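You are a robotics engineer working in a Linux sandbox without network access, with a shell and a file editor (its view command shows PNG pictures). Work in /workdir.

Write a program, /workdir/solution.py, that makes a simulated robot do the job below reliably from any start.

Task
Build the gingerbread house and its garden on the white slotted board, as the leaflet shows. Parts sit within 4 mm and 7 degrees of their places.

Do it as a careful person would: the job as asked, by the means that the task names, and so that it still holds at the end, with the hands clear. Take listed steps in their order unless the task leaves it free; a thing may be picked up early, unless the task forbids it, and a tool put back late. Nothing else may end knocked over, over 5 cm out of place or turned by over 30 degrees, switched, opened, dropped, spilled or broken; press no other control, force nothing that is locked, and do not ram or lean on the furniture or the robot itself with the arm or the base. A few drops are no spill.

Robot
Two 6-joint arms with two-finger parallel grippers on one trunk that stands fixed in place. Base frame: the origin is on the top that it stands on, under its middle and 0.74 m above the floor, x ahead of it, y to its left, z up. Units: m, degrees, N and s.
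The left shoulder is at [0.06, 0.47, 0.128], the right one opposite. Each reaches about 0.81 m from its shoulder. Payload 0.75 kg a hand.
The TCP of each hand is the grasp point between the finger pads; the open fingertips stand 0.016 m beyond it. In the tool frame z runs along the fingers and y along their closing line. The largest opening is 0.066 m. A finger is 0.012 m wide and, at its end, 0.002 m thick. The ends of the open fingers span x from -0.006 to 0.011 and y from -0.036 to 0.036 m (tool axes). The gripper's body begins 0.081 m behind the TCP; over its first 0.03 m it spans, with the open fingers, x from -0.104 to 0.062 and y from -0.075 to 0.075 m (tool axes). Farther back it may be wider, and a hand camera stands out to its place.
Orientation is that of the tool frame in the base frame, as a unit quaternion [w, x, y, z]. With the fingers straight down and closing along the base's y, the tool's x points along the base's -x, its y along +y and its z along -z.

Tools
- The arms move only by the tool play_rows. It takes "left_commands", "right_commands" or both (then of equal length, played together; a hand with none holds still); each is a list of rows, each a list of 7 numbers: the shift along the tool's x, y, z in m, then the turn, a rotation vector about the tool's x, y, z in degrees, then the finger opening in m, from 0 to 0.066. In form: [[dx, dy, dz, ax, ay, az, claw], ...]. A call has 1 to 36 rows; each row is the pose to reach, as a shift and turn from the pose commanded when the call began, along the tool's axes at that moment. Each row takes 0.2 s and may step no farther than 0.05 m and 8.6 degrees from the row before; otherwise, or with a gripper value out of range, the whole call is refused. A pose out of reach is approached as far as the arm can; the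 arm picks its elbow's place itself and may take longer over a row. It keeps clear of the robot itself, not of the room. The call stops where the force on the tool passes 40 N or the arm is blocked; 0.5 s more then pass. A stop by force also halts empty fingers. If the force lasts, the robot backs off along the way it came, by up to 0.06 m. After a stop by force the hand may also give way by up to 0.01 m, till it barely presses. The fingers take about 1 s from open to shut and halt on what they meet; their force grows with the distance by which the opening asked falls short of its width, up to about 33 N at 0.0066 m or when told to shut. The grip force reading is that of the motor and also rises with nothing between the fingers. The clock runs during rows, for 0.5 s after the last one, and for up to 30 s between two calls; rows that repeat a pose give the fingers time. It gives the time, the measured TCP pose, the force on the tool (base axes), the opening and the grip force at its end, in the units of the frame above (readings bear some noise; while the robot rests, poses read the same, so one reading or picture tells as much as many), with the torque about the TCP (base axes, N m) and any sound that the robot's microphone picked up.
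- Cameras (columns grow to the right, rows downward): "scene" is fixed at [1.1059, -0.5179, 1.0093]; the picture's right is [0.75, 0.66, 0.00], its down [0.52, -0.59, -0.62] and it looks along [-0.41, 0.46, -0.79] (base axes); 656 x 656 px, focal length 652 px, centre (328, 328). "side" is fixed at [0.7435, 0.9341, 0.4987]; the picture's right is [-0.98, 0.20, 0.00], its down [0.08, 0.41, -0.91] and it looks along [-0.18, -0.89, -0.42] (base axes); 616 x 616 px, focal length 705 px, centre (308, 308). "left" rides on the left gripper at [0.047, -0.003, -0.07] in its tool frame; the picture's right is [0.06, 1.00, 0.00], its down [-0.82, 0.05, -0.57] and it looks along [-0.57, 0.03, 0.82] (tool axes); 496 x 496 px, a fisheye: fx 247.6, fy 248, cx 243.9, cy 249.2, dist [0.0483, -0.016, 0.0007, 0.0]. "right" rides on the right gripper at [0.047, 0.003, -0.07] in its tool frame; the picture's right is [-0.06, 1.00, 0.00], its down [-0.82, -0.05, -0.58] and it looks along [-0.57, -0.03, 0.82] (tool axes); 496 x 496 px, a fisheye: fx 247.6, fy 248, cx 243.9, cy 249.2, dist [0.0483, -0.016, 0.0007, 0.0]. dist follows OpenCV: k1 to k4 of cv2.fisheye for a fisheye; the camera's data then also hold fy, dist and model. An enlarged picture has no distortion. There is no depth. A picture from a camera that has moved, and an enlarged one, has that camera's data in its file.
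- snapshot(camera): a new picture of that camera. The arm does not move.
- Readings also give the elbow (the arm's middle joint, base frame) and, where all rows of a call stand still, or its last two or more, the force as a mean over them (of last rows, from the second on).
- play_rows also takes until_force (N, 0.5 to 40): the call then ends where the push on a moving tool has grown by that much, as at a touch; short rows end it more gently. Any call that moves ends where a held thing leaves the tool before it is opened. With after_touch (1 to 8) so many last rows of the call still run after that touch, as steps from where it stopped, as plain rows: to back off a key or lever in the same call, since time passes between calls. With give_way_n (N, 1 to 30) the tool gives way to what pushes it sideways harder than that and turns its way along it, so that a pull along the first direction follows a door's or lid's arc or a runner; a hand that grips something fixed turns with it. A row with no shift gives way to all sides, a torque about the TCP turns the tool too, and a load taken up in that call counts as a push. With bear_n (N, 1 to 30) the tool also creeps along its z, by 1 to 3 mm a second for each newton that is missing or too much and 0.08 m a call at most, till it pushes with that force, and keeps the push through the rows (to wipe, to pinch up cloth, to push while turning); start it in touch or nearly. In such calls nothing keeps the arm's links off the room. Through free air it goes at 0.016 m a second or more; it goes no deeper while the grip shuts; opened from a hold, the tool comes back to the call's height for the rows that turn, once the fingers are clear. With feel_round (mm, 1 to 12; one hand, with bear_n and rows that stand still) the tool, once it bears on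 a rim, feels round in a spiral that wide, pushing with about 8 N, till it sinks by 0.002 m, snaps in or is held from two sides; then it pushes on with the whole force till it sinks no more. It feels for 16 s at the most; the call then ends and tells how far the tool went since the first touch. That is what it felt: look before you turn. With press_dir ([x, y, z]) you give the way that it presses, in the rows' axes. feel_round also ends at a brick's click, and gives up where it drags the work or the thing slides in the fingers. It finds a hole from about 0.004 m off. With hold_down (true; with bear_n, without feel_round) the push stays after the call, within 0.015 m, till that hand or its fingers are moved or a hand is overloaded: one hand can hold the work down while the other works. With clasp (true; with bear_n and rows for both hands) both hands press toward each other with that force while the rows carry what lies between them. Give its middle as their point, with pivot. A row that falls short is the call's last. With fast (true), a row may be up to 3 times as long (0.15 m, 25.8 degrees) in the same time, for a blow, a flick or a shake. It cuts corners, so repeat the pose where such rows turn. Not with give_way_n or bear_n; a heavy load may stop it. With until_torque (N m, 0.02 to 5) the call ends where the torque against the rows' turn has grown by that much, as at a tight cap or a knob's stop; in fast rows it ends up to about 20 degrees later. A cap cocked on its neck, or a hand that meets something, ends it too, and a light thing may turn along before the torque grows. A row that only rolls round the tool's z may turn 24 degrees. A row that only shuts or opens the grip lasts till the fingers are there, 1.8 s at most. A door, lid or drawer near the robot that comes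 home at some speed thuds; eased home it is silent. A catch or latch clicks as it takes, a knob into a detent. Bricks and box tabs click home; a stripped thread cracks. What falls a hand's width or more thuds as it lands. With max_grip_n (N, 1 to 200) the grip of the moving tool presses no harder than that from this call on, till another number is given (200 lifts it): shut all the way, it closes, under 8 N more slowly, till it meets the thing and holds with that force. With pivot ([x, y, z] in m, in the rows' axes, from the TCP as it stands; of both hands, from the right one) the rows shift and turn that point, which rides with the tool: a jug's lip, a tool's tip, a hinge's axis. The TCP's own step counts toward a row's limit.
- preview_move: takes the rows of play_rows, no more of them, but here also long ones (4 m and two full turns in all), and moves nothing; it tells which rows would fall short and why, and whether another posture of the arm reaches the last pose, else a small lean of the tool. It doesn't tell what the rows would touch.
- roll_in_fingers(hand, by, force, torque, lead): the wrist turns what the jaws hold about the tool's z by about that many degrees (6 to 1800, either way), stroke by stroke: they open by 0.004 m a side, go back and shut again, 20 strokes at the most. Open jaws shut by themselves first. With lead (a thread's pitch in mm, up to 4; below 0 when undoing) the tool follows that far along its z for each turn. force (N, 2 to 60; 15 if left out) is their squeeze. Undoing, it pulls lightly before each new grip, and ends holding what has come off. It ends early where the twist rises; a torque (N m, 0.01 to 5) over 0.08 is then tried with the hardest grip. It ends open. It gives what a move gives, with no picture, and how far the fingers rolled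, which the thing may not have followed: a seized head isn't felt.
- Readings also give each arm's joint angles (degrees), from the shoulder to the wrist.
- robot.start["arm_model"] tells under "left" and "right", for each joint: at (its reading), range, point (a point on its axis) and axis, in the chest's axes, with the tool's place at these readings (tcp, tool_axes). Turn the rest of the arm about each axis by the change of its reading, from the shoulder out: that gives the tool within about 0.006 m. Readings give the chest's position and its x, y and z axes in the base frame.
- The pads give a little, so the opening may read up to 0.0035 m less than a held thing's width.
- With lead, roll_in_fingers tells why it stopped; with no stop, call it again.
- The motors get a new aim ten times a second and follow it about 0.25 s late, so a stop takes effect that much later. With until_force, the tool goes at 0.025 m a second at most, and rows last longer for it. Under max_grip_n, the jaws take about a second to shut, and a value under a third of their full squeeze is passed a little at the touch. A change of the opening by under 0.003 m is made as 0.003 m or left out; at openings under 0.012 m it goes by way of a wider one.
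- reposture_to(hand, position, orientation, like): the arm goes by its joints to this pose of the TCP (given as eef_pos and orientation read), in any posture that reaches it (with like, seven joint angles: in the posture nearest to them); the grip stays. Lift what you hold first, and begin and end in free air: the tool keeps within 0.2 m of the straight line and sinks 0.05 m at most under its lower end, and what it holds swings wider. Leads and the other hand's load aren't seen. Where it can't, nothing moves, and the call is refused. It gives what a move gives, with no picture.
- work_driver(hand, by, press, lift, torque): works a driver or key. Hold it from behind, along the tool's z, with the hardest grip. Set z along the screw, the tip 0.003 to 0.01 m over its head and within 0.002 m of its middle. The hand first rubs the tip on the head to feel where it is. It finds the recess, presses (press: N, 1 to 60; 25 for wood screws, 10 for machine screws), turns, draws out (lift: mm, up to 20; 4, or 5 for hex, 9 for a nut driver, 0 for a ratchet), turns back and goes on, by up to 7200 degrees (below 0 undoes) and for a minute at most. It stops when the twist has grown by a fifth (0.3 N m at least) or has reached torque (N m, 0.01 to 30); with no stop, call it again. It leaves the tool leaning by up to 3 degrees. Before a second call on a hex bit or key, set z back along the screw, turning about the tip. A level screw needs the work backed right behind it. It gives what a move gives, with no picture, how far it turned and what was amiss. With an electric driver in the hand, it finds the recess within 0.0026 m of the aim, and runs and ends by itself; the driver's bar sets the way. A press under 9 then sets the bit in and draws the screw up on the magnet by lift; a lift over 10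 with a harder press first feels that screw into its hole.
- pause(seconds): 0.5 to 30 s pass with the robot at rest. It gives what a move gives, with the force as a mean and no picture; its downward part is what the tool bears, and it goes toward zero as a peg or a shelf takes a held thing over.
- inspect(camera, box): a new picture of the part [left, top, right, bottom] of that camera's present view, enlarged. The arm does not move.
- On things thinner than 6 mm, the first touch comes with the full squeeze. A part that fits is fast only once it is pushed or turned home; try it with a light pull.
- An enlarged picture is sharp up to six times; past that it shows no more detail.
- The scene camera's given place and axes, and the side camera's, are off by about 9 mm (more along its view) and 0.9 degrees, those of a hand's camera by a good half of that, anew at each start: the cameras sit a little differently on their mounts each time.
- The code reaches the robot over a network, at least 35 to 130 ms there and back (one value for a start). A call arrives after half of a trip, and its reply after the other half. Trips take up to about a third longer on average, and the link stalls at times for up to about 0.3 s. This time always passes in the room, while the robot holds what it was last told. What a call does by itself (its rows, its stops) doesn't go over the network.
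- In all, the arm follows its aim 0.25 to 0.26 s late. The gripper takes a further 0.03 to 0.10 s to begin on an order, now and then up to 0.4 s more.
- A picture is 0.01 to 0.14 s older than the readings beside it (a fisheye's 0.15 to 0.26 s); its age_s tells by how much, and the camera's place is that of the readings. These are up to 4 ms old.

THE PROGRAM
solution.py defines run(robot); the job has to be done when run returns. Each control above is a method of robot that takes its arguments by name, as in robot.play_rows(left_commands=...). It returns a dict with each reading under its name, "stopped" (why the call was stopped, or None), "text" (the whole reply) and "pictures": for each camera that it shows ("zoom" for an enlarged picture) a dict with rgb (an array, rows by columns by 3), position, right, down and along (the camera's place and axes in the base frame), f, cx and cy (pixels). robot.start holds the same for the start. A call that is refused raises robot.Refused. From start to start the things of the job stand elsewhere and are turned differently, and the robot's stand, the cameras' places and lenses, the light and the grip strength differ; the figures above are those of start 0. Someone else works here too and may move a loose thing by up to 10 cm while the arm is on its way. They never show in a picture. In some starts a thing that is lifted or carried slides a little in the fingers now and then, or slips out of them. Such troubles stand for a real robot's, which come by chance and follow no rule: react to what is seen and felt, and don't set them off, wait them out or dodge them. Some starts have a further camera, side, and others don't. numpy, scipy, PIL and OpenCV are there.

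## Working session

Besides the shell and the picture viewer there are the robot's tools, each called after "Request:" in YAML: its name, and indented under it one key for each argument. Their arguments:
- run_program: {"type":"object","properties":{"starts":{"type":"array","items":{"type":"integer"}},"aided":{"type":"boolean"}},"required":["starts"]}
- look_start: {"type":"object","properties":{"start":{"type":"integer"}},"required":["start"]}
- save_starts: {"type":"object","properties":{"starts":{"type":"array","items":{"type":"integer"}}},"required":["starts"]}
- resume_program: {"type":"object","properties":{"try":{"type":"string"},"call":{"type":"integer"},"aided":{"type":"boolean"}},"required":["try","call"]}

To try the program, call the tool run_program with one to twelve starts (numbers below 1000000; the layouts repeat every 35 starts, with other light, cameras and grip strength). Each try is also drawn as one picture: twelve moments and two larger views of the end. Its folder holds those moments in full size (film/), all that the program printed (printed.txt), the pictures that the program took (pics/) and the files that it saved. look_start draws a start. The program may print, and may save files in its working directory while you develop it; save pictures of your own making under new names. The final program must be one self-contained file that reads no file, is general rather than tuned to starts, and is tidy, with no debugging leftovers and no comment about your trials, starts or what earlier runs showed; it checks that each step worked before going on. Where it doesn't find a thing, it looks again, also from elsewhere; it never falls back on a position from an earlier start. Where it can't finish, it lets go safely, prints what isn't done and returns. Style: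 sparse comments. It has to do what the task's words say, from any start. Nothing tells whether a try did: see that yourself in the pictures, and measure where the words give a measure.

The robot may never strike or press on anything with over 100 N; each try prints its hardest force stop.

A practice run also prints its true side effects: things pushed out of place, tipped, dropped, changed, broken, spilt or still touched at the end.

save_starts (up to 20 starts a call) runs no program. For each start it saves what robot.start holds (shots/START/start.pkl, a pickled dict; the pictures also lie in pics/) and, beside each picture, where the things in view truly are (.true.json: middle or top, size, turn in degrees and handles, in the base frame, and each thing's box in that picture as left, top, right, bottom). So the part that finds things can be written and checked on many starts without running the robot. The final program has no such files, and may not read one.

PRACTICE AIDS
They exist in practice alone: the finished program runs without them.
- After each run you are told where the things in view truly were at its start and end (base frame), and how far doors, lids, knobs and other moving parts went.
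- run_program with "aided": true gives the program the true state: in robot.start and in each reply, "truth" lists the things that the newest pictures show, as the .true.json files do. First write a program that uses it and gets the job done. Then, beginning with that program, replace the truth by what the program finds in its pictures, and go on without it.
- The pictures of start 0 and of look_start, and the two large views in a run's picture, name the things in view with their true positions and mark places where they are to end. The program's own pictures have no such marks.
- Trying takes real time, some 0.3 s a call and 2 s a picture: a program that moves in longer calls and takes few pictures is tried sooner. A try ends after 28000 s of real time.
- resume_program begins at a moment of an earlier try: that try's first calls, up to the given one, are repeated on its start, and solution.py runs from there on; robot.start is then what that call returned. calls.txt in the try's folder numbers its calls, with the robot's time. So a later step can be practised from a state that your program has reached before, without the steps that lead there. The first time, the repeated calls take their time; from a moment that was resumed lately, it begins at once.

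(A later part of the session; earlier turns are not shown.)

```bash
cd /workdir && cat src/d_arm.py src/e_plan.py
```

```text
# ---------------------------------------------------------------- arms

UPPER, FORE, HAND, CRANK = 305.85, 300.06, 199.72, rad(11.22)
LOWEST, HIGHEST = rad([-100, -80, 31, -150, 14, -170]), rad([100, 66, 150, 150, 120, 170])
STIFFNESS = np.array([183, 304, 416, 70, 94, 30])
DOWN = np.diag([-1., 1, -1, 1])


class Interrupted(Exception):
    """Something went otherwise than planned; the step has to be looked at and planned again."""


class Missing(Interrupted):
    """A part is not where it was thought to be."""

    def __str__(self):
        return 'the %s is not where it should be' % self.args[0].kind


class Awkward(Interrupted):
    """A part has to be put down and taken anew."""


class Failed(Exception):
    """The job cannot be finished."""


def chain(q, upper=UPPER, fore=FORE):
    """The upper arm, forearm, wrist and tool as seen from the shoulder."""
    q = np.moveaxis(q, -1, 0)
    shoulder = turn(2, q[0]) @ turn(1, q[1] + CRANK)
    elbow = shoulder @ shift(z=upper) @ turn(1, q[2] - CRANK)
    wrist = elbow @ shift(z=fore) @ turn(2, q[3]) @ turn(1, q[4])
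    return shoulder, elbow, wrist, wrist @ turn(2, q[5]) @ shift(z=HAND)


def solve(T, upper=UPPER, fore=FORE):
    x, y, z = np.moveaxis(T[..., :3, 3] - HAND * T[..., :3, 2], -1, 0)
    waist = np.arctan2(y, x)
    bend = np.arccos(np.clip((x * x + y * y + z * z - upper ** 2 - fore ** 2) / (2 * upper * fore), -1, 1))
    pitch = np.arctan2(np.hypot(x, y), z) - np.arctan2(fore * np.sin(bend), upper + fore * np.cos(bend))
    M = inv(turn(2, waist) @ turn(1, pitch + bend)) @ T
    return np.stack([waist, pitch - CRANK, bend + CRANK, np.arctan2(M[..., 1, 2], M[..., 0, 2]),
                     np.arccos(np.clip(M[..., 2, 2], -1, 1)), np.arctan2(M[..., 2, 1], -M[..., 2, 0])], -1)


def strain(q, slack=0.):
    """The cost of a posture: it grows near the joints' limits and is infinite beyond them."""
    room = np.minimum(q - LOWEST, HIGHEST - q)
    cost = np.sum(np.clip(1 - room / rad([20, 20, 30, 70, 25, 15]), 0, 1) ** 2, -1) * 3
    return np.where(room.min(-1) < -slack, np.inf, cost)


def torques(q, force=np.zeros(3)):
    """What the arm's weight asks of each joint (kg m), and what a force at the pads does (N m)."""
    shoulder, elbow, wrist, tool = chain(q)
    axes = np.array([UP, shoulder[:3, 1], elbow[:3, 1], elbow[:3, 2], wrist[:3, 1], wrist[:3, 2]])
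    points = np.array([T[:3, 3] for T in (shoulder, shoulder, elbow, wrist, wrist, wrist)])
    levers = [np.cross(axes, p - points) / 1000 for p in (elbow[:3, 3], wrist[:3, 3], *apply(tool, [(-10, 0, -110), PAD]))]
    weight = sum(-m * lever[:, 2] * (np.arange(6) < n) for m, lever, n in zip((.6, .4, .7), levers, (2, 3, 6)))
    return weight, levers[3] @ force


class Arm:
    """One arm. It learns where its tool truly is, and how far its soft joints trail their commands."""

    def __init__(self, robot, name):
        self.robot, self.name, self.side = robot, name, 1 if name == 'left' else -1
        self.base = shift(60, 470 * self.side, 128)
        # Errors of the joints' zeros, the base's place and tilt, the two long links and the tool's pose.
        self.error = np.zeros(19)
        self.error_cov = np.diag(np.r_[rad([1.5, 1.2, 1.2, 3, 3, 3]), 16, 16, 5, rad([.2, .2]), 2.5, 2.5,
                                       5, 5, 5, rad([.3, .3, .3])] ** 2)
        # For each joint: sag per torque, friction, friction per torque, and what these leave unexplained here.
        self.lag = rad([[0, 1.85, 1.6, 8, 6, 0], [.3, .22, .33, .13, .08, .3], [0, .8, .6, 0, 0, 0], [0] * 6]).T
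        self.lag_cov = np.array([np.diag(s ** 2) for s in rad(
            [[0, .2, .3, 2, 2, 0], [.06, .12, .1, .04, .04, .06], [0, .25, .2, 0, 0, 0], [.05] * 6]).T])
        self.way, self.held, self.q = np.zeros(6), None, None
        self.tool = Body('tool', np.eye(4))
        self.fingers = [Body('finger', np.eye(4), self.tool, shape) for shape in FINGERS]
        self.palm = [Body('palm', np.eye(4), self.tool, shape) for shape in PALM]
        self.links = [Body('link', np.eye(4), None, shape) for shape in LINKS]
        for body in self.palm + self.links + self.fingers:
            body.margin = 1.5 if body in self.fingers else 6.
        self.read(robot.start)
        self.opening = min(self.width, 66.)
        self.camera = Body('camera', camera_pose(robot.start['pictures'][name]), self.tool)
        self.resume(sagging=True)

    def poses(self, q, e=None):
        e = self.error if e is None else e
        base = self.base @ from_twist(np.r_[e[6:11], 0])
        upper, fore, _, tool = chain(q + e[:6], UPPER + e[11], FORE + e[12])
        return base @ upper, base @ fore, base @ tool @ from_twist(e[13:])

    def joints(self, T):
        """The joint readings at which the tool truly is at T."""
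        e = self.error
        base = self.base @ from_twist(np.r_[e[6:11], 0])
        return solve(inv(base) @ T @ inv(from_twist(e[13:])), UPPER + e[11], FORE + e[12]) - e[:6]

    def locate(self, q):
        if self.q is not None:
            moved = min(norm((q - self.q) * [500, 500, 400, 200, 200, 100]) / 200, 1)
            self.error_cov[13:, 13:] += moved * spread(.4, .4, .4, .1, .1, .1)
        self.q = q
        self.links[0].T, self.links[1].T, self.tool.T = self.poses(q)

    def read(self, reply):
        self.reply = reply
        w, *xyz = reply[self.name + '_orientation']
        T = shift(*np.array(reply[self.name + '_eef_pos']) * 1000)
        T[:3, :3] = Rotation.from_quat([*xyz, w]).as_matrix()
        self.locate(solve(inv(self.base) @ T))
        self.width = reply[self.name + '_grip_width'] * 1000
        for finger, side in zip(self.fingers, (1, -1)):
            finger.rel = shift(y=side * self.width / 2)

    def jacobian(self):
        steps = np.sqrt(np.diag(self.error_cov)) * .1
        I = inv(self.poses(self.q)[2])
        return np.array([to_twist(I @ self.poses(self.q, self.error + d)[2]) for d in np.diag(steps)]).T / steps

    def uncertainty(self):
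        J = self.jacobian()
        return J @ self.error_cov @ J.T + spread(.2, .2, .2, .06, .06, .06)

    def learn(self, cov):
        """Takes in the tool's pose as a fit has left it."""
        prior = self.uncertainty()
        gain = self.error_cov @ self.jacobian().T @ np.linalg.inv(prior)
        seen = self.tool.T
        for _ in range(2):
            self.error += gain @ to_twist(inv(self.poses(self.q)[2]) @ seen)
        self.error_cov -= gain @ (prior - cov) @ gain.T
        self.locate(self.q)

    @staticmethod
    def terms(q, way):
        weight = torques(q)[0]
        return np.c_[weight, -way, -way * np.abs(weight), np.ones(6)]

    def resume(self, sagging=False):
        """Guesses the commanded pose from the readings."""
        self.command = self.base @ chain(self.q - sagging * np.sum(self.lag * self.terms(self.q, 0 * self.way), 1))[3]
        self.aim, self.in_step = self.q, False

    def resync(self):
        x, y, z, w = Rotation.from_matrix(self.command[:3, :3]).as_quat()
        try:
            self.read(self.robot.reposture_to(hand=self.name, position=(self.command[:3, 3] / 1000).tolist(),
                                              orientation=[float(v) for v in (w, x, y, z)],
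                                              like=list(self.reply[self.name + '_joint angles'])))
            self.in_step = True
        except self.robot.Refused as refusal:
            log('resync refused', refusal)  #D
            pass

    def send(self, commands, openings, **options):
        rows, last = [], self.command
        for T, opening in zip(commands, openings):
            far, turned = apart(last, T)
            n = int(max(far / 48, turned / rad(8.4))) + 1
            rows += [(blend(last, T, (i + 1) / n), opening) for i in range(n)]
            last = T
        for first in range(0, len(rows), 36):
            part, I = rows[first:first + 36], inv(self.command)
            numbers = [np.r_[to_twist(I @ T) / [1000, 1000, 1000, DEG, DEG, DEG], np.clip(opening / 1000, 0, .066)].tolist()
                       for T, opening in part]
            self.read(self.robot.play_rows(**{self.name + '_commands': numbers}, **options))
            self.command, self.opening = part[-1]
            if self.reply['stopped']:
                log('STOPPED', self.reply['text'])  #D
                self.resume()
                raise Interrupted(self.reply['stopped'])

    def follow(self, path, opening=None, touching=False, force=np.zeros(3)):
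        """Plays postures, one a row, leading each joint by its sag, its friction and the force it is to exert."""
        last, slid, commands = self.aim if touching else self.q, np.zeros(6), []
        for q in path:
            moving = np.abs(q - last) > rad(.04)
            way = np.where(moving, np.sign(q - last), self.way)
            slid = slid * (way == self.way) + moving * np.abs(q - last)
            last, self.way = np.where(moving, q, last), way
            terms = self.terms(q, way)
            commands.append(q - np.sum(self.lag * terms, 1) + torques(q, force)[1] / STIFFNESS)
        self.aim, start = path[-1], self.q
        openings = np.broadcast_to(self.opening if opening is None else opening, len(path))
        self.send(self.base @ chain(np.array(commands))[3], openings)
        if not touching and self.in_step:
            log('LAG', self.name, *np.degrees(np.r_[start, path[-1], commands[-1], self.q, slid]).round(3).astype(str), *self.way, self.held is not None, level=3)  #D
            self.lag_cov[:, 3, 3] += rad(.015) ** 2 + rad(.05) ** 2 * np.minimum(np.abs(self.q - start) / rad(10), 1)
            lever = np.einsum('jab,jb->ja', self.lag_cov, terms)
            noise = rad([.1, .15, .3, .15, .25, .2]) * np.where(slid > rad(.4), 1, 4)
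            gain = lever / (np.sum(lever * terms, 1) + noise ** 2)[:, None]
            self.lag += gain * np.clip(self.q - path[-1], -rad(.8), rad(.8))[:, None]
            self.lag_cov -= gain[:, :, None] * lever[:, None]
        log('  follow', len(path), 'dq', np.degrees(self.q - path[-1]), 'way', self.way.astype(int), 'dp', self.tool.T[:3, 3] - self.poses(path[-1])[2][:3, 3], 'F', self.reply[self.name + '_wrist_force'], level=2)  #D

    def timed(self, postures, pace):
        """Rows along these postures, easing in and out; pace is the longest step in mm."""
        postures = np.array(postures)
        fine = np.vstack([np.linspace(a, b, 12, endpoint=False) for a, b in zip(postures, postures[1:])] + [postures[-1:]])
        T = self.poses(fine)[2]
        steps = inv(T[:-1]) @ T[1:]
        turned = np.arccos(np.clip((np.trace(steps, axis1=1, axis2=2) - 2) / 2, -1, 1))
        along = np.r_[0, np.cumsum(np.maximum(norm(steps[:, :3, 3], axis=1), turned * 270))] / pace
        n = int(along[-1] + 2)
        speed = np.minimum(np.minimum(np.arange(1, n + 1), np.arange(n, 0, -1) - .4) / 2, 1)
        marks = np.r_[np.cumsum(speed) / speed.sum(), 1] * along[-1]
        return np.array([np.interp(marks, along, joint) for joint in fine.T]).T

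    def straight(self, start, poses):
        """Postures along straight lines from a posture through these poses."""
        path = [self.poses(start)[2]]
        for T in poses:
            last, n = path[-1], int(apart(path[-1], T)[0] / 12) + 1
            path += [blend(last, T, (i + 1) / n) for i in range(n)]
        q = self.joints(np.array(path))
        q[:, 5] = np.unwrap(np.r_[self.q[5], q[:, 5]])[1:]
        if np.any((q < LOWEST - rad(5)) | (q > HIGHEST + rad(4.5))):
            raise Interrupted('out of reach')
        return q

    def move(self, *poses, pace=10., touching=False, **options):
        self.follow(self.timed(self.straight(self.aim if touching else self.q, poses), pace), touching=touching, **options)

    def carry(self, *poses, **options):
        """Moves the held thing through these poses."""
        self.move(*[T @ inv(self.held.rel) for T in poses], **options)

    def relax(self):
        """Takes the strain out of the joints where they stand."""
        self.way = np.zeros(6)
        self.aim = self.q
        self.follow([self.q], touching=True)

    def grip(self, opening, **options):
        self.send([self.command], [opening], **options)

    def view(self, shade=()):
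        return View(self.robot.snapshot(camera=self.name)['pictures'][self.name], self.camera, shade)

    def calibrate(self):
        """Finds the camera's true place on the hand from the fingertips, which stand out by moving between two pictures."""
        shots = []
        for opening in (14, 66):
            self.grip(opening)
            shots.append((self.view(), [Body('finger', f.T, self.tool, shape) for f, shape in zip(self.fingers, TIPS)]))
        for (view, _), (other, _) in (shots, shots[::-1]):
            view.maps = {(DARK, 0): np.clip((other.tone - view.tone).mean(2) / 8 - .5, 0, 1)}
        given = self.camera.rel
        for offset in sorted(itertools.product((0, -8, 8), repeat=3), key=norm):
            self.camera.rel, cov, shares = shift(*offset) @ given, spread(4, 4, 4, .4, .4, .4), []
            for view, tips in (shots[1], *shots):
                free = {self.camera: cov, **{tip: spread(0, .4, 0, 0, 0, 0) for tip in tips}}
                fit = Fit([view], tips, free, tips).search().refine()
                cov, found = fit.covariance(self.camera) + spread(1.5, 1.5, 1.5, .1, .1, .1), self.camera.rel
                shares.append(fit.share(*tips))
                fit.undo()
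                self.camera.rel = found
            log('calibrate', self.name, np.array(shares), self.camera.rel[:3, 3])  #D
            if min(shares[1:]) > .85:
                return True
        self.camera.rel = given
        return False


# ---------------------------------------------------------------- keeping clear

def clearance(shape, poses, others, cap, table=True):
    """The least distance, up to cap, between a shape at each of these poses and the others or the table."""
    least = np.minimum(apply(poses, shape.corners)[..., 2].min(1), cap) if table else np.full(len(poses), float(cap))
    for other in others:
        rel = inv(other.T) @ poses
        near = np.flatnonzero(other.shape.distance(apply(rel, shape.centre[None])[:, 0]) < shape.radius + cap)
        if len(near):
            reach = shape.distance(apply(inv(rel[near]), other.shape.centre[None])[:, 0])
            near = near[reach < other.shape.radius + cap]
        if len(near):
            least[near] = np.min([least[near], other.shape.distance(apply(rel[near], shape.cloud)).min(1),
                                  shape.distance(apply(inv(rel[near]), other.shape.cloud)).min(1)], 0)
    return least


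def room(arm, q, others, opening, cap, load=None, table=True):
    """The clearance of the arm and its load at each posture, beyond what its coarser parts need anyway."""
    upper, fore, tool = arm.poses(q)
    items = [(f, tool @ shift(y=s * opening / 2), 0) for f, s in zip(FINGERS, (1, -1))]
    items += [(shape, tool, 3) for shape in PALM] + [(LINKS[0], upper, 10), (LINKS[1], fore, 10)]
    items += [(load.shape, tool @ load.rel, 0)] if load else []
    return np.min([clearance(shape, poses, others, cap + need, table) - need for shape, poses, need in items], 0)


def raised(arm, q, height):
    """The posture with the tool that much higher, drawn towards the shoulder as far as need be."""
    T = arm.poses(q)[2]
    inward = unit((arm.base[:3, 3] - T[:3, 3]) * [1, 1, 0])
    options = arm.joints(np.array([shift(*(inward * d + UP * height)) @ T for d in (0, 25, 50, 80, 120)]))
    options[:, 5] = np.clip(q[5] + wrap(options[:, 5] - q[5]), LOWEST[5] + .01, HIGHEST[5] - .01)
    cost = np.minimum(strain(options), 99) + np.arange(5) * .7
    return options[cost.argmin()] if cost.min() < 99 else q - [0, height / 500, 0, 0, 0, 0]


def route(arm, goal, others, opening):
    """Postures that lead to the goal well clear of everything."""
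    def backed(q):
        p = arm.joints(arm.poses(q)[2] @ shift(z=-35))
        return p if np.isfinite(strain(p)) and abs(p[5] - q[5]) < 1 else q

    def ways():
        for first, last in (([arm.q], [goal]), ([arm.q, backed(arm.q)], [backed(goal), goal])):
            yield first + last
            ends = first[-1], last[0]
            heights = [arm.poses(q)[2][2, 3] for q in ends]
            for top in (0, 35, 70, 110, 160, 220):
                a, b = (raised(arm, q, max(heights) + top - z) for q, z in zip(ends, heights))
                yield first + [a, b] + last
            yield first + [a, np.r_[a[0], b[1:]], b] + last
            yield first + [a, np.r_[b[0], a[1:]], b] + last

    best = (-np.inf, None)
    for way in ways():
        q = np.vstack([arm.q, arm.timed(way, 14.)])
        free = room(arm, q, others, opening, 22, arm.held)
        gone = np.r_[0, np.cumsum(norm(np.diff(arm.poses(q)[2][:, :3, 3], axis=0), axis=1))]
        need = np.minimum(20, np.minimum(free[0] - 2 + .2 * gone, free[-1] - 2 + .2 * (gone[-1] - gone)))
        if np.all(free > np.minimum(need - 1, 1)):
            best = max(best, ((free - need).min(), way), key=lambda b: b[0])
        if best[0] >= 0:
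            break
    log('  route', len(best[1] or ()), best[0], level=2)  #D
    if best[1] is None:
        raise Interrupted('no free way')
    return best[1]


# ---------------------------------------------------------------- grasps

def pinch(point, frame, tilt):
    """The tool with its pads at a point: it closes along the frame's y and leans about that axis."""
    return shift(*point) @ frame @ turn(1, rad(tilt)) @ DOWN @ shift(*-PAD)


def symmetries(kind):
    return turn(2, rad(np.arange(0, 360, 15 if kind in LOLLIPOPS else 180)))


@functools.lru_cache(None)
def grasps(kind):
    """The ways to hold a thing: the tool's poses in its frame, the widths gripped and the costs."""
    shape, rows, one, across = SHAPES[kind], [], np.eye(4), turn(2, rad(90))
    if kind in LOLLIPOPS:
        for t, a, b, depth in itertools.product(range(10, 121, 10), (0, -22, 22, -42, 42, -62, 62), (0, 180), (2, -2, -5)):
            tool = pinch((0, 0, STICK), one, t) @ about(PAD, turn(2, rad(a + b))) @ shift(z=depth)
            # The stick must not hide behind the ball from the hand's camera.
            shown = np.degrees(np.arccos(-tool[2, :3] @ SIGHT))
            cost = (t / 60) ** 2 + (a / 25) ** 2 + (max(42 - shown, 0) / 10) ** 2 + (max(shown - 75, 0) / 40) ** 2
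            if shown > 28 and (t > 50 or depth == 2 and abs(a) < 50):
                rows.append((tool, 2 * BALL, cost + (2 - depth) ** 2 / 2.5))
    elif kind == 'roof':
        rows = [(pinch((0, 0, 15), turn(2, rad(a)), t), 22, (t / 35) ** 2)
                for a in range(0, 180, 15) for t in range(-50, 51, 10)]
    elif kind == 'chimney':
        rows = [(pinch((0, 0, z), F, t), 23, (t / 60) ** 2 + abs(z - 21) / 6)
                for F in (one, across) for z in (18, 21, 24) for t in range(-150, 151, 10)]
        rows += [(pinch((0, 0, 16.5), turn(0, rad(a)), t), 33, 10) for a in (90, -90) for t in range(0, 180, 10)]
    elif kind == 'door':
        rows = [(pinch((0, y, z), across, t), 28, (t / 45) ** 2 + abs(y) / 3 + abs(z - 38) / 12)
                for y in (-1.5, 0, 1.5) for z in (32, 38, 42) for t in range(-60, 61, 6)]
    else:
        ring = np.array([(x, 0, z) for x, z in arc(1, 0, 0, 345)])
        liked = min(shape.high[2] - 14, 50)
        for x, z in itertools.product(range(-42, 43, 6), np.arange(shape.high[2] - 6, 22, -5)):
            cover = np.mean(shape.distance(np.vstack([ring * r + (x, 0, z) for r in (2, 4, 6)])) < 0)
            rows += [(pinch((x, 0, z), one, t), 8, (t / 35) ** 2 + (x / 16) ** 2 + ((z - liked) / 20) ** 2 + 8 * (1 - cover))
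                     for t in range(-50, 51, 10) if cover > .7]
    return [np.array(column) for column in zip(*rows)]


def astray(part, T):
    """How far a part's middle is from where it would be at this pose, and by what angle it is turned from it."""
    if part.shape.ball:
        return norm(apply(part.T, part.shape.ball[0]) - apply(T, part.shape.ball[0])), np.arccos(part.T[:3, 2] @ T[:3, 2] * .9999) / 2
    trace = np.trace(inv(T) @ part.T @ symmetries(part.kind), axis1=1, axis2=2).max()
    return norm(part.centre - apply(T, part.shape.centre)), np.arccos(min(trace / 2 - 1, 1))


def gape(width):
    return np.minimum(np.maximum(width + 12, 26), 66)


EXTREMES = np.array(box(5, 14, (15,)) + box((-14, 26), 75, (-73,)) + box((-104, 66), 10, (-90,)) + box(30, 30, (-215,)))


class Stance:
    """The cost of having the hand on a part with each grasp at each of some poses; clearance is checked on demand."""

    def __init__(self, arm, kind, poses, others, lift=40, wanted=True):
        self.arm, self.others, self.lift = arm, others, lift
        self.tools, self.widths, _ = grasps(kind)
        self.poses = (poses[:, None] @ symmetries(kind)).reshape(-1, 4, 4)
        self.cost = np.full((len(self.tools), len(self.poses)), np.inf)
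        lowest = functools.reduce(np.minimum, (self.tools @ np.r_[p, 1] @ self.poses[:, 2].T for p in EXTREMES))
        pairs = np.argwhere((lowest > 1.5) & np.reshape(wanted, (-1, 1)))
        for chunk in np.array_split(pairs, len(pairs) // 3000 + 1):
            q = self.postures(*chunk.T)
            self.cost[tuple(chunk.T)] = strain(q).max(1) + 20 * (np.ptp(q[..., 5], axis=1) > 3)
        self.unchecked, self.bias = np.isfinite(self.cost), 0.

    def postures(self, rows, columns):
        T = self.poses[columns] @ self.tools[rows]
        return self.arm.joints(np.stack([T, T @ shift(z=-18), T @ shift(z=-45), shift(z=self.lift) @ T], 1))

    def check(self, rows, columns):
        """Adds the cost of narrowness to these entries and tells if the first had it already. The rest grow dearer."""
        fresh = self.unchecked[rows, columns]
        for width in np.unique(self.widths[rows[fresh]]):
            i = fresh & (self.widths[rows] == width)
            q = self.postures(rows[i], columns[i])[:, :3]
            free = room(self.arm, q.reshape(-1, 6), self.others, gape(width), 9).reshape(-1, 3).min(1)
            self.cost[rows[i], columns[i]] += np.where(free < 1, np.inf, ((9 - free) / 3.5) ** 2) - self.bias
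        self.unchecked[rows, columns] = False
        self.cost += .12 * self.unchecked
        self.bias += .12
        return not fresh[0]

    def by_grasp(self):
        for _ in range(16):
            self.check(np.arange(len(self.cost)), self.cost.argmin(1))
        return np.where(self.unchecked, np.inf, self.cost).min(1)

    def by_pose(self, costs, count):
        """For each of the given poses, the least cost of taking the part there."""
        for _ in range(12):
            total = (self.cost.T + costs).reshape(count, -1)
            self.check(*np.divmod(total.argmin(1) + np.arange(count) * total.shape[1], len(costs))[::-1])
        return (np.where(self.unchecked, np.inf, self.cost).T + costs).reshape(count, -1).min(1)


def choose(costs, *stances):
    """The grasp that suits all these stances best: its cost, its index, and the pose chosen in each."""
    for _ in range(150):
        total = costs + sum(s.cost.min(1) for s in stances)
        rows = np.argsort(total)[:min(24, np.isfinite(total).sum())]
        if not len(rows):
            break
        if all([s.check(rows, s.cost[rows].argmin(1)) for s in stances]):
            return (total[rows[0]], rows[0], *[s.cost[rows[0]].argmin() for s in stances])
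    return (np.inf,) + (0,) * (1 + len(stances))
```

```bash
cd /workdir && cat src/f_world.py
```

```text
# ---------------------------------------------------------------- the table and what is on it

class World:
    """Keeps track of all things, and moves the arms among them."""

    def __init__(self, robot):
        self.robot, self.things, self.lost, self.table = robot, [], [], Body('table', np.eye(4))
        self.rng, self.setbacks, self.lanes = np.random.default_rng(0), 0, []
        self.arms = {name: Arm(robot, name) for name in ('right', 'left')}
        self.scene = Body('camera', camera_pose(robot.start['pictures']['scene']))
        self.scene.doubt(6, 6, 9, .7, .7, .7)
        self.whole = View(robot.start['pictures']['scene'], self.scene)

    def named(self, *kinds):
        return [b for b in self.things if b.kind in kinds]

    def others(self, *bodies):
        return [b for b in self.things if b not in bodies]

    def whim(self, count):
        """Random costs that lead to other plans after a setback."""
        return self.rng.random(count) * min(self.setbacks, 3)

    def shade(self):
        return [b for arm in self.arms.values() for b in arm.fingers + arm.palm[1:] + arm.links]

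    def overview(self):
        picture = self.robot.snapshot(camera='scene')['pictures']['scene']
        return View(picture, self.scene, [body.frozen() for body in self.shade()])

    def glance(self, arm):
        return arm.view(self.shade())

    def zoom(self, point, size):
        side = self.whole.size.min()
        half = np.clip(size * self.whole.f[0] / norm(point - self.scene.T[:3, 3]), side / 6, side - 2) / 2
        u = np.clip(self.whole.project(point), half + 1, self.whole.size - half - 1)
        corners = [int(v) for v in (*(u - int(half)), *(u + int(half)))]
        picture = self.robot.inspect(camera='scene', box=corners)['pictures']['zoom']
        return View(picture, self.scene, [body.frozen() for body in self.shade()])

    def riders(self, body):
        return [b for b in self.things if body in b.line()]

    def observe(self, views, *subjects):
        """Fits the arms, the bases and the subjects to these pictures, searching more widely for what fits badly."""
        arms = [a for a in self.arms.values() if any(v.camera is a.camera for v in views) or a.held in subjects]
        tools = {a.tool: a.uncertainty() for a in arms}
        steady = {body: body.cov + spread(.3, .3, 0, 0, 0, .06) for body in self.named(*BASES)}
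        own = {body: steady.get(body, body.cov + spread(.2, .2, .2, .2, .2, .2)) for body in subjects}
        if any(v.camera is self.scene for v in views):
            steady[self.scene] = self.scene.cov + spread(.2, .2, .2, .005, .005, .005)
        shown = [b for b in self.things if b.kind != 'leaflet' and (b in subjects or b.parent not in tools)]
        fixed = [b for b in shown if not set(b.line()) & set(subjects)]

        @functools.lru_cache(None)
        def fitted(wider, looser):
            free = {**steady, **{b: cov * wider for b, cov in tools.items()}, **{b: cov * looser for b, cov in own.items()}}
            fit = Fit(views, shown, free, self.things)
            fit.search([b for b in free if b not in subjects], fixed)
            for body in subjects:
                fit.search([body], self.riders(body))
                if body.shape.ball:
                    fit.aim(body, .25 * looser ** .3)
            fit.refine().undo()
            return fit

        def widen(merit, enough, toll):
            tried = {}
            for factor in (1, 5, 20):
                tried[factor] = merit(factor) - toll * len(tried)
                if merit(factor) > enough:
                    break
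            return max(tried, key=tried.get)

        def ground(fit):
            return fit.agreement(*fixed if fit.seen(*fixed) > 60 else shown)

        wider = widen(lambda k: ground(fitted(k, 1)), .55, .05) if tools else 1
        looser = widen(lambda k: min([fitted(wider, k).agreement(*self.riders(b)) for b in subjects] + [1]), .52, .12)
        fit = fitted(wider, looser)
        fit.set(fit.x)
        fit.sound = fit.share(*shown) > .42
        log('  observe', ''.join('h' if v.camera is not self.scene else 's' for v in views), 'share %.2f' % fit.share(*fit.shown), int(fit.seen(*shown)), *['ground', ground(fit), 'wider', wider, looser, fitted.cache_info().currsize] * (fitted.cache_info().currsize > 1),  #D
            *['| %s %.2f/%d %s' % (b.kind, fit.agreement(b), fit.seen(b), tw(inv(r) @ b.rel)) for b, r in zip(fit.free, fit.start) if b in subjects or apart(r, b.rel)[0] > 2],  #D
            'rec', record(self, views, fit))  #D
        if not fit.sound:
            fit.undo()
            return fit
        for body, rel in zip(fit.free, fit.start):
            if body in subjects and fit.share(*self.riders(body)) < .3:
                body.rel = rel
            else:
                body.cov = fit.covariance(body)
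        for arm in arms:
            arm.error_cov *= wider
            arm.learn(arm.tool.cov)
        return fit

    def tell_sides(self, chimney, views):
        """Turns the chimney's model by a quarter if its notch shows on the other sides."""
        support = []
        for _ in range(2):
            fit = Fit(views, [chimney], {chimney: spread(1, 1, 1, 2, 2, 2)}, self.things, spacing=1.5).refine()
            fit.undo()
            support.append(fit.count([chimney])[2])
            chimney.rel = chimney.rel @ turn(2, np.pi / 2)
        chimney.rel = chimney.rel @ turn(2, np.pi / 2 if support[1] > support[0] else np.pi)
        log('  sides', support)  #D

    def travel(self, arm, goal, opening=None):
        """Brings the arm to a posture by a free way."""
        opening = arm.opening if opening is None else opening
        way = route(arm, goal, self.others(arm.held), arm.width if arm.held else max(opening, arm.width))
        arm.follow(arm.timed(way, 26. if arm.held else 34.), opening)
        if not arm.in_step and room(arm, arm.q[None], self.others(arm.held), arm.width, 20, arm.held)[0] > 12:
            arm.resync()

    def disengage(self, arm):
        """Draws the hand straight out of a tight spot, upward if it holds something."""
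        heights = (0, 25, 50, 85)
        poses = np.array([shift(z=h) @ arm.tool.T if arm.held else arm.tool.T @ shift(z=-.6 * h) for h in heights])
        q = arm.joints(poses)
        free = np.where(np.isfinite(strain(q, rad(4))), room(arm, q, self.others(arm.held), arm.width, 6, arm.held), -9)
        if free.argmax():
            arm.relax()
            arm.move(poses[free.argmax()])

    def withdraw(self, arm):
        rest = rad([35 * arm.side, -12, 100, 0, 85, 0])
        if np.abs(arm.q - rest).max() > rad(5):
            self.travel(arm, rest)

    def peer(self, arm, point, earlier=(), distance=300):
        """A picture of this point from the hand, from another side than the earlier pictures."""
        tool = np.array([turn(2, a) @ turn(1, t) @ DOWN for a in rad(np.arange(0, 360, 20)) for t in rad([-35, -20, -5, 10, 25])] * 2)
        camera = tool @ arm.camera.rel
        sight = camera[:, :3, :3] @ [0, -.4, .917]
        eye = point - sight * np.repeat([distance, 1.25 * distance], len(tool) // 2)[:, None]
        tool[:, :3, 3] = eye - camera[:, :3, 3]
        q = arm.joints(tool)
        cost = strain(q) + .3 * norm(q - arm.q, axis=1) + 3 * (1 + sight[:, 2])
        for view in earlier:
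            cost += 8 * np.maximum(unit(eye - point) @ unit(view.camera.T[:3, 3] - point) - .7, 0)
        for i in np.argsort(cost)[:np.isfinite(cost).sum()]:
            if room(arm, q[i:i + 1], self.others(arm.held), 66, 40, arm.held)[0] > 35:
                self.travel(arm, q[i], None if arm.held else 66)
                view = self.glance(arm)
                return [view.freeze()] if self.observe([view]).sound else []
        return []

    def nearest(self, point):
        return min(self.arms.values(), key=lambda arm: norm(arm.base[:2, 3] - point[:2]))

    def locate(self, base, group, views):
        """Looks all over the table for a base and what stands on it, and tells whether it was found."""
        known, best = self.others(*group), (.45, base.T)
        for T, _ in propose(base.kind, views, known, 3):
            for a in (0, np.pi)[:1 + (base.kind == 'board')]:
                base.T = T @ turn(2, a)
                fit = Fit(views, group, {base: spread(6, 6, 8, 1, 1, 2)}, known + group).search().refine()
                best = max(best, (fit.share(*group), shift(*base.T[:2, 3]) @ turn(2, yaw_of(base.T))), key=lambda b: b[0])
        base.T = best[1]
        base.doubt(8, 8, 0, 0, 0, 2)
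        log('base', base.kind, best[0], tw(base.T))  #D
        return best[0] > .45

    def find_base(self, kind, views):
        base = Body(kind, np.eye(4))
        group = [base] + [Body(k, S, base) for k, S in RACK_SEATS.get(kind, ()) if k in TAB]
        if not self.named(kind) and self.locate(base, group, views):
            self.things += group

    def seats(self, base, kind):
        """The free places on a base that take this kind."""
        places = [S for k, S in RACK_SEATS.get(base.kind, STEPS) if k == kind or base.kind != 'board' and {k, kind} <= {*LOLLIPOPS}]
        return [S for S in places if all(apart(base.T @ S, b.T)[0] > 9 for b in self.things if b.parent is base)]

    def lodge(self, part):
        """Rests the part on the table if it lies about that low, or lets it ride on a base if that alone bears it."""
        part.attach(None)
        lowest = apply(part.T, part.shape.corners)[:, 2].min()
        for base in self.named(*BASES):
            if np.all(np.abs(apply(inv(base.T), part.centre)[:2]) < base.shape.high[:2] - 5) and lowest > 2.8:
                part.attach(base)
        if part.shape.ball:
            lowest = apply(part.T, part.shape.ball[0])[2] - BALL
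        if part.parent is None and lowest < 4:
            part.T = shift(z=-lowest) @ part.T

    def loosen(self, part):
        """Allows for how a part at rest may lean in its slot or have stirred."""
        if part.kind in TAB and part.T[2, 2] > .9:
            part.doubt(.7, .6, .4, 4, .7, .7, frame=part.T @ shift(z=5))
        else:
            middle = part.shape.ball[0] if part.shape.ball else part.shape.centre
            part.doubt(2, 2, .7, 3, 3, 4, frame=shift(*apply(part.T, middle)))

    def find(self, kind, views):
        def judged(T, known):
            part = Body(kind, T)
            self.loosen(part)
            if known:
                Fit(views, [part], {part: part.cov}, self.things + [part]).search().refine()
            for _ in range(2 - known):
                fit = Fit(views, [part], {part: spread(2, 2, 2, 4, 4, 4)}, self.things + [part]).refine()
            part.cov = fit.covariance(part)
            quality, aloft = colour_match(part, views, self.things), gaps(part.shape, part.T[None], self.things)[0]
            log('   ', kind, fit.share(part), quality, fit.seen(part), part.centre, np.degrees(np.arccos(part.T[2, 2] * .99999)), aloft, level=2)  #D
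            return fit.count([part])[1] / (fit.seen(part) + 15) + min(quality, .5) - .1 * max(aloft - 4, 0), part

        homes = [base.T @ S for base in self.named(*BASES) for S in self.seats(base, kind)]
        merit, part = max([judged(T, True) for T in homes + [b.T for b in self.lost if b.kind == kind]], key=lambda m: m[0])
        if merit < 1.1:
            merit, part = max([(merit, part)] + [judged(T, False) for T, _ in propose(kind, views, self.things)], key=lambda m: m[0])
        log('find', kind, merit, tw(part.T), np.degrees(np.arccos(part.T[2, 2] * .99999)))  #D
        if merit > .75:
            found = min([b for b in self.lost if b.kind == kind], key=lambda b: norm(b.centre - part.centre))
            found.T, found.cov = part.T, part.cov
            self.regain(found)

    def seek(self, point, parts, tries):
        """Looks for these lost parts near a point, from more and more sides."""
        arm, views = self.nearest(point), []
        for k in range(tries):
            kinds = [b.kind for b in parts if b in self.lost]
            if not kinds:
                break
            aside = 110 * (k > 1) * np.array([np.cos(2.4 * k), np.sin(2.4 * k), 0])
            views += self.peer(arm, point * [1, 1, 0] + aside, views)
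            if k:
                near = views + [self.zoom(point, 430)]
                for kind in kinds:
                    self.find(kind, near)
                log('  seek', point, [b.kind for b in self.lost], 'rec', record(self, near))  #D
        if views:
            self.withdraw(arm)

    def hunt(self, parts):
        """Seeks lost parts where they were last, where the fixed camera shows their colour, and round each base."""
        parts, visited = list(parts), []

        def visit(point, wanted):
            if all(norm((point - p)[:2]) > 60 for p in visited):
                visited.append(point)
                self.seek(point, wanted, 2)

        for part in parts:
            if part in self.lost:
                visit(part.centre, [b for b in parts if norm(b.centre - part.centre) < 250])
        for part in parts:
            for T, quality in propose(part.kind, [self.overview()], self.things) if part in self.lost else ():
                log('  glimpse', part.kind, quality, apply(T, part.shape.centre))  #D
                if part in self.lost and quality > .15:
                    visit(apply(T, part.shape.centre), [part])
        for part in parts:
            self.seek(part.centre, [part], 5)
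        for base in self.named(*BASES):
            visit(base.centre, parts)

    def lose(self, part):
        if part in self.things:
            part.attach(None)
            self.things.remove(part)
            self.lost.append(part)

    def regain(self, part):
        self.lost.remove(part)
        self.things.append(part)
        self.lodge(part)

    def audit(self, closer=()):
        """Looks the table over, and takes what is not in its place as lost."""
        views = [self.overview()]
        fit = self.observe(views)
        for base in self.named(*BASES):
            if fit.share(*self.riders(base)) < .55:
                base.doubt(20, 20, 0, 0, 0, 4)
                if self.observe(views, base).share(*self.riders(base)) < .5:
                    self.locate(base, self.riders(base), views)
        views += [*closer] + [self.zoom(b.centre + 15 * UP, 2.7 * b.shape.radius) for b in self.named(*BASES)]
        fit = self.observe(views)
        for part in fit.shown:
            held = any(arm.held is part for arm in self.arms.values())
            if part.kind not in BASES and not held and fit.seen(part) > 15 and fit.agreement(part) < .35:
                rel = part.rel
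                self.loosen(part)
                share = self.observe(views, part).share(part)
                log('  audit', part.kind, fit.agreement(part), fit.seen(part), share, colour_match(part, views, self.others(part)))  #D
                if share < .5 or apart(rel, part.rel)[0] > 6:
                    part.rel = rel
                    if fit.share(part) < .35 and colour_match(part, views, self.others(part)) < .15:
                        self.lose(part)

    def survey(self):
        """Clears the view, and finds the board, the racks, the leaflet and the loose parts."""
        for arm in self.arms.values():
            arm.resync()
            arm.follow(arm.timed([arm.q, np.r_[rad(35 * arm.side), arm.q[1:]]], 34.))
            self.withdraw(arm)
            for waist in (0, 20, 50, None):
                if arm.calibrate():
                    break
                if waist is None:
                    raise Failed('the fingertips are not to be seen')
                self.travel(arm, np.r_[rad(waist * arm.side), arm.q[1:]])
        views, given = [self.overview()], self.scene.T
        for kind in BASES[::-1]:
            self.find_base(kind, views)
        self.observe(views)
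        self.find_base('leaflet', views)
        for kind, arm in itertools.product(BASES, self.arms.values()):
            if not self.named(kind):
                self.find_base(kind, [self.overview()] + self.peer(arm, np.array([500, 200 * arm.side, 0]), distance=400))
                self.withdraw(arm)
        if len(self.named(*BASES)) < 3:
            raise Failed('the board or a rack is not to be found')
        views += [self.zoom(b.centre + 15 * UP, 2.5 * b.shape.radius) for b in self.named(*BASES)]
        self.scene.doubt(2, 2, 2, .1, .1, .1)
        for body in self.named(*BASES):
            body.doubt(2, 2, 0, 0, 0, .5)
        self.observe(views)
        # The pictures leave a shift and turn of everything over the table open; the camera's given pose settles it.
        weights = 1 / np.r_[5, 5, 8, rad([.5, .5, .5])]
        x, y, yaw = -np.linalg.lstsq(adjoint(inv(given))[:, [0, 1, 5]] * weights[:, None], to_twist(inv(given) @ self.scene.T) * weights, rcond=None)[0]
        for body in self.named(*BASES, 'leaflet') + [self.scene]:
            body.T = shift(x, y) @ turn(2, yaw) @ body.T
        self.lost = [Body(kind, self.named('house rack')[0].T @ shift(30)) for kind in ('roof', 'roof', 'chimney')]
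        self.lost += [Body(kind, self.named('garden rack')[0].T) for kind in LOLLIPOPS]
        self.hunt(self.lost)
```

```bash
cd /workdir && cat src/g_hands.py
```

```text
# ---------------------------------------------------------------- picking and placing

# How far a part sinks into its place from the first touch.
SUNK = {'roof': 6, 'ridge': 26, 'chimney': 13, 'pointed tree': 70}


class Hands(World):
    """Picks things up and fits them."""

    def plan(self, arm, part, goals, extra=0., care=1.):
        """The best way to one of these goals: its cost, the tool's pose on the part, the width gripped, and the goal."""
        tools, widths, costs = grasps(part.kind)
        turns, here = symmetries(part.kind), Stance(arm, part.kind, part.T[None], self.things)
        there = Stance(arm, part.kind, goals, self.others(part), SUNK.get(part.kind, 14) + 25, np.isfinite(here.cost.min(1)))
        there.cost += np.repeat(np.broadcast_to(extra, len(goals)), len(turns))
        cost, g, i, j = choose(care * costs + self.whim(len(costs)), here, there)
        return cost, turns[i] @ tools[g], widths[g], there.poses[j] @ inv(turns[i])

    def resting_places(self, arm, part):
        """Poses in which the part would lie still on the table, clear of everything and of the ways of the bases."""
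        others = self.others(part) + self.lanes
        grid = np.array([(x, y * arm.side, 10) for x in range(230, 601, 10) for y in range(0, 521, 10)], float)
        free = np.min([b.distance(grid) for b in others], 0)
        merit = np.minimum(free, 65) - .4 * np.maximum(np.abs(norm((grid - arm.base[:3, 3])[:, :2], axis=1) - 390) - 120, 0)
        merit -= .02 * norm(grid - part.centre, axis=1)
        if part.kind in LOLLIPOPS:
            attitudes = [turn(1, rad(80.3))]
        else:
            attitudes = rests(part.kind)[:3 if part.kind == 'chimney' else 1]
        poses = []
        for _ in range(4):
            spot = grid[merit.argmax()]
            merit[norm(grid - spot, axis=1) < 60] = -np.inf
            for R, yaw in itertools.product(attitudes, range(0, 360, 30)):
                T = at(*spot[:2], 0, yaw) @ R @ shift(*-part.shape.centre)
                poses.append(shift(z=-apply(T, part.shape.corners)[:, 2].min()) @ T)
        poses = np.array(poses)
        return poses[clearance(part.shape, poses, others, 20, table=False) > 16]

    def detour(self, arm, part, goals=None):
        """Plans to put the part down where it can be taken anew, and adds the cost of going on to the goals from there."""
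        others, costs, best = self.others(part), grasps(part.kind)[2], (np.inf,)
        stations = [(self.table, self.resting_places(arm, part), .3, 0)] if part.kind not in TAB else []
        if goals is not None:
            onward = costs + Stance(arm, part.kind, goals, others).by_grasp()
            stations += [(rack, np.array(self.seats(rack, part.kind)), 1, 3) for rack in self.named(*RACK_SEATS)]
        for base, seats, care, toll in stations:
            if len(seats):
                again = Stance(arm, part.kind, base.T @ seats, others, wanted=costs < 6)
                rest = 25 + again.by_pose(costs, len(seats))
                if goals is not None:
                    rest = np.minimum(rest, again.by_pose(onward, len(seats)))
                best = min(best, (*self.plan(arm, part, base.T @ seats, rest + toll, care), base), key=lambda b: b[0])
        return best

    def set_aside(self, arm, part, plan):
        log('ASIDE', part.kind, plan[0], *plan[1:] and (plan[4].kind, apply(plan[3], part.shape.centre), 'tilt', np.degrees(np.arccos(-plan[1][2, 2])), apply(plan[1], PAD)))  #D
        if plan[0] == np.inf:
            raise Interrupted('the %s cannot be set aside' % part.kind)
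        _, tool, width, pose, base = plan
        self.pick(arm, part, tool, width)
        (self.lay if base is self.table else self.fit_in)(arm, base, (inv(base.T) @ pose)[None])

    def fetch(self, arm, part, base, seats):
        """Takes the part so that it can go to one of these seats on the base, after putting it down elsewhere if need be."""
        for toll in (1, 4, 9, np.inf):
            if arm.held is part:
                return
            cost, tool, width, _ = self.plan(arm, part, base.T @ seats)
            detour = self.detour(arm, part, base.T @ seats) if cost > 6 + toll else (np.inf,)
            log('FETCH', part.kind, cost, detour[0], apply(tool, PAD), 'tilt', np.degrees(np.arccos(-tool[2, 2])))  #D
            if detour[0] + toll < cost:
                self.set_aside(arm, part, detour)
            elif cost < np.inf:
                return self.pick(arm, part, tool, width)
            else:
                break
        raise Interrupted('the %s cannot be brought to its place' % part.kind)

    def destination(self, arm, base, seats):
        """The seat, with the part turned one way or another, that suits best as the part sits in the hand."""
        part = arm.held
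        seats = (seats[:, None] @ symmetries(part.kind)).reshape(-1, 4, 4)
        T = base.T @ seats @ inv(part.rel)
        q = arm.joints(np.stack([T, T @ shift(z=-18), T @ shift(z=-45), shift(z=SUNK.get(part.kind, 14) + 25) @ T], 1))
        cost = strain(q, rad(3)).max(1) + 20 * (np.ptp(q[..., 5], axis=1) > 3) + .4 * norm(q[:, 0] - arm.q, axis=1)
        best = np.argsort(cost)[:min(30, np.isfinite(cost).sum())]
        if len(best):
            free = room(arm, q[best, :3].reshape(-1, 6), self.others(part), gape(arm.width), 9).reshape(-1, 3).min(1)
            cost = cost[best] + np.where(free < -2.5, np.inf, ((9 - free) / 3.5) ** 2)
            if cost.min() < np.inf:
                return seats[best[cost.argmin()]]
        raise Awkward('the %s sits badly in the hand' % part.kind)

    def pick(self, arm, part, tool, width):
        back = max(0, tool[:3, 2] @ tool[:3, 3] - (part.shape.corners @ tool[:3, 2]).min()) + 30
        back = next(b for b in (back, .7 * back, 25) if b == 25 or np.isfinite(strain(arm.joints(part.T @ tool @ shift(z=-b - 20)))))
        self.travel(arm, arm.joints(part.T @ tool @ shift(z=-back - 20)), gape(width))
        arm.move(part.T @ tool @ shift(z=-back))
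        self.loosen(part)
        expected, fit = part.T, self.observe([self.glance(arm)], part)
        if not fit.sound or fit.share(part) < max(.55 * bool(part.shape.ball) - .08 * self.setbacks, .3):
            raise Missing(part)
        far, turned = apart(expected @ tool, part.T @ tool)
        if (far > 12 or turned > rad(12)) and room(arm, arm.joints(part.T @ tool)[None], self.things, gape(width), 3)[0] < 0:
            raise Interrupted('the %s has moved' % part.kind)
        arm.move(part.T @ tool @ shift(z=-14), part.T @ tool)
        arm.grip(0)
        log('  gripped', arm.width, arm.reply[arm.name + '_grasp_force'], tw(inv(part.T @ tool) @ arm.tool.T))  #D
        if not .8 * width - 2.5 < arm.width < width + 4:
            arm.grip(gape(width))
            arm.move(arm.tool.T @ shift(z=-back))
            raise Missing(part)
        error = to_twist(shift(*-PAD) @ inv(arm.tool.T) @ part.T @ tool @ shift(*PAD))
        part.parent, part.rel = arm.tool, about(PAD, from_twist(error * [1, 0, 1, 0, 1, 0])) @ inv(tool)
        arm.held, part.cov = part, np.zeros((6, 6))
        arm.carry(shift(z=36) @ part.T)

    def measure(self, arm):
        """Finds how the held part sits in the hand."""
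        part = arm.held
        part.doubt(*(1.5, .2, 1.5, 3, 5, 3) if part.shape.ball else (2, .2, 2.5, .7, 3, .7), frame=arm.tool.T @ shift(*PAD))
        fit = self.observe([self.glance(arm), self.zoom(part.centre, 170)], part)
        if part.kind == 'chimney' and fit.sound:
            self.tell_sides(part, fit.views)
        return fit

    def display(self, arm):
        """Lifts and turns the held part so that the fixed camera sees it well."""
        part, choices = arm.held, [(0, raised(arm, arm.q, 70))]
        poses = [shift(z=z) @ about(part.centre, turn(2, rad(a))) @ arm.tool.T for z in (70, 110) for a in range(-90, 91, 30)]
        for q in arm.joints(np.array(poses)):
            if np.isfinite(strain(q)) and room(arm, q[None], self.others(part), arm.width, 12, part)[0] > 10:
                arm.tool.T = arm.poses(q)[2]
                facing = abs(part.T[:3, 1] @ unit(self.scene.T[:3, 3] - part.centre)) if part.kind in TAB else 1
                shown = len(self.whole.edges(part, self.things + arm.fingers + arm.palm, .5))
                choices.append((shown * (min(facing, .4) + .2) / (4 + strain(q) + norm(q - arm.q)), q))
        arm.locate(arm.q)
        self.travel(arm, max(choices, key=lambda c: c[0])[1])

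    def hover(self, arm, pose, exact=True):
        """Brings the held part to a pose and measures there how it sits in the hand; tells if that is as expected."""
        part = arm.held
        above = arm.joints(shift(z=22) @ pose() @ inv(part.rel))
        if apart(part.T, pose())[0] > 45 or apart(part.T, pose())[1] > rad(25):
            self.travel(arm, above if np.isfinite(strain(above)) else raised(arm, arm.joints(pose() @ inv(part.rel)), 22))
        arm.carry(pose())
        expected, fit = part.rel, self.measure(arm)
        far, turned = apart(expected, part.rel)
        confirmed = fit.seen(part, views=fit.views[1:]) > 40 and fit.share(part, views=fit.views[1:]) > .4
        if fit.sound and fit.share(part) > .3 and (confirmed or far < 3.5 or not exact):
            return far < 7 and turned < rad(9) or far < 12 and not exact
        log('  display', far, fit.seen(part, views=fit.views[1:]), fit.share(part, views=fit.views[1:]))  #D
        part.rel = expected
        self.display(arm)
        fit = self.measure(arm)
        if not fit.sound or fit.share(part) < .3:
            raise Awkward('the %s is not to be made out in the hand' % part.kind)
        return False

    def release(self, arm, parent, seat=None):
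        """Lets go, backs off, and looks how the part has come to rest."""
        part = arm.held
        arm.relax()
        part.attach(parent)
        arm.held = None
        arm.grip(gape(arm.width))
        arm.move(arm.tool.T @ shift(z=-18), arm.tool.T @ shift(z=-45))
        if seat is None:
            part.doubt(2, 2, 2, 2, 2, 2)
        else:
            part.rel, part.cov = seat, spread(.5, .5, 1.5, 0, 0, 0)
            self.loosen(part)
        fit = self.observe([self.glance(arm), self.zoom(part.centre, 200)], part)
        if fit.sound and fit.seen(part) > 20 and fit.share(part) < .25:
            raise Missing(part)

    def lay(self, arm, base, seats):
        """Sets the held part down on the table or on top of a base."""
        def pose(height):
            return shift(z=height) @ base.T @ seat

        part = arm.held
        for _ in range(3):
            seat = self.destination(arm, base, seats)
            if self.hover(arm, lambda: pose(14), exact=False):
                break
        else:
            raise Awkward('the %s does not stay still in the hand' % part.kind)
        arm.carry(pose(3), pace=5)
        arm.carry(pose(-2), pace=3, touching=True)
        self.release(arm, None)
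        self.lodge(part)

    def slot_in(self, arm, base, seat, attempt):
        """Lowers one corner of the tab, slides it across until it drops into the slot, then brings the rest in."""
        part, half, depth = arm.held, TAB[arm.held.kind], base.shape.high[2] - seat[2, 3]
        lean, wide = min(rad(9), 3.5 / half), min(attempt, 2)

        def pose(inset, aside, height, k=1.):
            corner = shift(end * (half - inset), side * aside, depth + height)
            return base.T @ seat @ corner @ turn(1, end * lean * k) @ shift(-end * half)

        def corner():
            return apply(inv(base.T @ seat) @ part.T, (end * half, 0, 0)) - (end * half, 0, depth)

        ways, outward = [], np.sign(((base.T @ seat)[:3, 3] - arm.base[:3, 3]) @ (base.T @ seat)[:3, :3])
        for end, side in itertools.product((1, -1), repeat=2):
            q = arm.joints(np.array([pose(3, 10, 14), pose(3, 5, -5), pose(3, -5, -5)]) @ inv(part.rel))
            free = room(arm, q[:1], self.others(part), arm.width, 8, part)[0]
            cost = strain(q).max() + ((8 - free) / 3) ** 2 - .2 * end * outward[0] + .1 * side * outward[1]
            ways.append((cost, end, side))
        ways = [way for way in sorted(ways) if way[0] <= min(ways)[0] + 4]
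        _, end, side = ways[attempt % len(ways)]
        if not self.hover(arm, lambda: pose(3, 10, 14)):
            return False
        arm.carry(pose(3 + wide, 2.5 + wide, 7), pose(3 + wide, 2.5 + wide, 2.5), pace=5)
        log('  above', corner(), end, side)  #D
        sweep = [pose(3 + wide, 2.5 + wide, -4), pose(3 + wide, -4 - wide, -5)] + [pose(3, 5 + wide, -7)] * (attempt > 0)
        arm.carry(*sweep, pose(3, 0, -7.5), pose(-3, 0, -10), pace=1.6, touching=True)
        log('  swept', corner(), arm.reply[arm.name + '_wrist_force'])  #D
        if corner()[2] < -4.5:
            aside = corner()[1] * side
            arm.carry(pose(-2, aside, -depth, 0), pose(0, aside, -depth - 7, 0), pace=4, touching=True)
            log('  pressed', corner(), arm.reply[arm.name + '_wrist_force'])  #D
            if corner()[2] < 3.5 - depth:
                return True
        arm.relax()
        arm.carry(shift(z=12 - corner()[2]) @ part.T)
        return False

    def sink_in(self, arm, base, seat, attempt):
        """Lowers the part straight into a place whose chamfers guide it, trying a little aside if it catches."""
        part = arm.held
        sunk = SUNK.get(part.kind, BOARD_TOP - FLOOR) if base.kind == 'board' else 17

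        def pose(height, x=0., y=0.):
            return base.T @ seat @ shift(x, y, height)

        def place():
            return (inv(base.T @ seat) @ part.T)[:3, 3]

        def press():
            home = 5 if part.shape.radius < 40 else 3
            while True:
                x, y, z = place()
                depth = z - 15 if z > 13 else -4
                arm.carry(pose(depth, x / 2, y / 2), pace=5, touching=True)
                log('  pressed', depth, place(), arm.reply[arm.name + '_wrist_force'])  #D
                if max(depth + 8, 2) < place()[2] < sunk - 6:
                    circle = [pose(depth - 2, 3 * np.cos(a), 3 * np.sin(a)) for a in np.arange(0, 9, .9)]
                    arm.carry(*circle, pose(depth - 2), pace=3, touching=True)
                    log('  wiggled', place(), arm.reply[arm.name + '_wrist_force'])  #D
                if z <= 13 or place()[2] > depth + 8:
                    return place()[2] < home

        if not self.hover(arm, lambda: pose(sunk + (20 if part.shape.ball else 12))):
            return False
        for tap, aside in enumerate((0, .9, 1.3), 3 * attempt):
            aim = aside * np.array([np.cos(2.4 * tap), np.sin(2.4 * tap)])
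            for _ in range(3):
                arm.carry(pose(sunk + 8, *aim), pose(sunk + 3, *aim), pace=4)
                log('  above', aim, place(), tw(inv(base.T @ seat) @ part.T)[3:])  #D
                if norm(place()[:2] - aim) < 1.2:
                    break
            arm.carry(pose(sunk - 6, *aim), pace=2.5, touching=True)
            log('  touched', place(), arm.reply[arm.name + '_wrist_force'])  #D
            if place()[2] < sunk - 3.5:
                if press():
                    return True
                break
        arm.relax()
        arm.carry(shift(z=sunk + 10 - place()[2]) @ part.T)
        return False

    def roof_on(self, arm, base, seat, attempt):
        """Lays the roof on the gables a little too high, and slides it down to their lugs."""
        part, uphill, along = arm.held, np.sign(seat[2, 1]), 0.

        def pose(up, height):
            return base.T @ seat @ shift(along, uphill * up, height)

        if not self.hover(arm, lambda: pose(5, 20)):
            return False
        for _ in range(3):
            arm.carry(pose(3.5, 9), pose(3.5, 4), pace=5)
            log('  above', tw(inv(base.T @ seat) @ part.T), uphill)  #D
            arm.carry(pose(3.5, -1.5), pose(-1.5, -2), pace=2, touching=True)
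            log('  laid', tw(inv(base.T @ seat) @ part.T), arm.reply[arm.name + '_wrist_force'])  #D
            off = (inv(base.T @ seat) @ part.T)[:3, 3]
            if abs(off[0]) < 1.3 + .2 * attempt and norm(off) < 4.5:
                return True
            along -= .6 * off[0]
            arm.carry(part.T @ shift(0, uphill * 3, 6), pace=5)
        return False

    def fit_in(self, arm, base, seats):
        """Puts the held part into one of these seats, lets go, and returns that seat."""
        part = arm.held
        slotted = part.kind in TAB and (part.kind not in SUNK or base.kind != 'board')
        way = self.slot_in if slotted else self.roof_on if part.kind == 'roof' else self.sink_in
        for attempt in range(6):
            seat = self.destination(arm, base, seats)
            if way(arm, base, seat, attempt):
                self.release(arm, base, None if part.kind == 'roof' else seat)
                log('RESULT', part.kind, tw(inv(seat) @ part.rel), attempt)  #D
                return seat
        raise Awkward('the %s does not go in' % part.kind)
```

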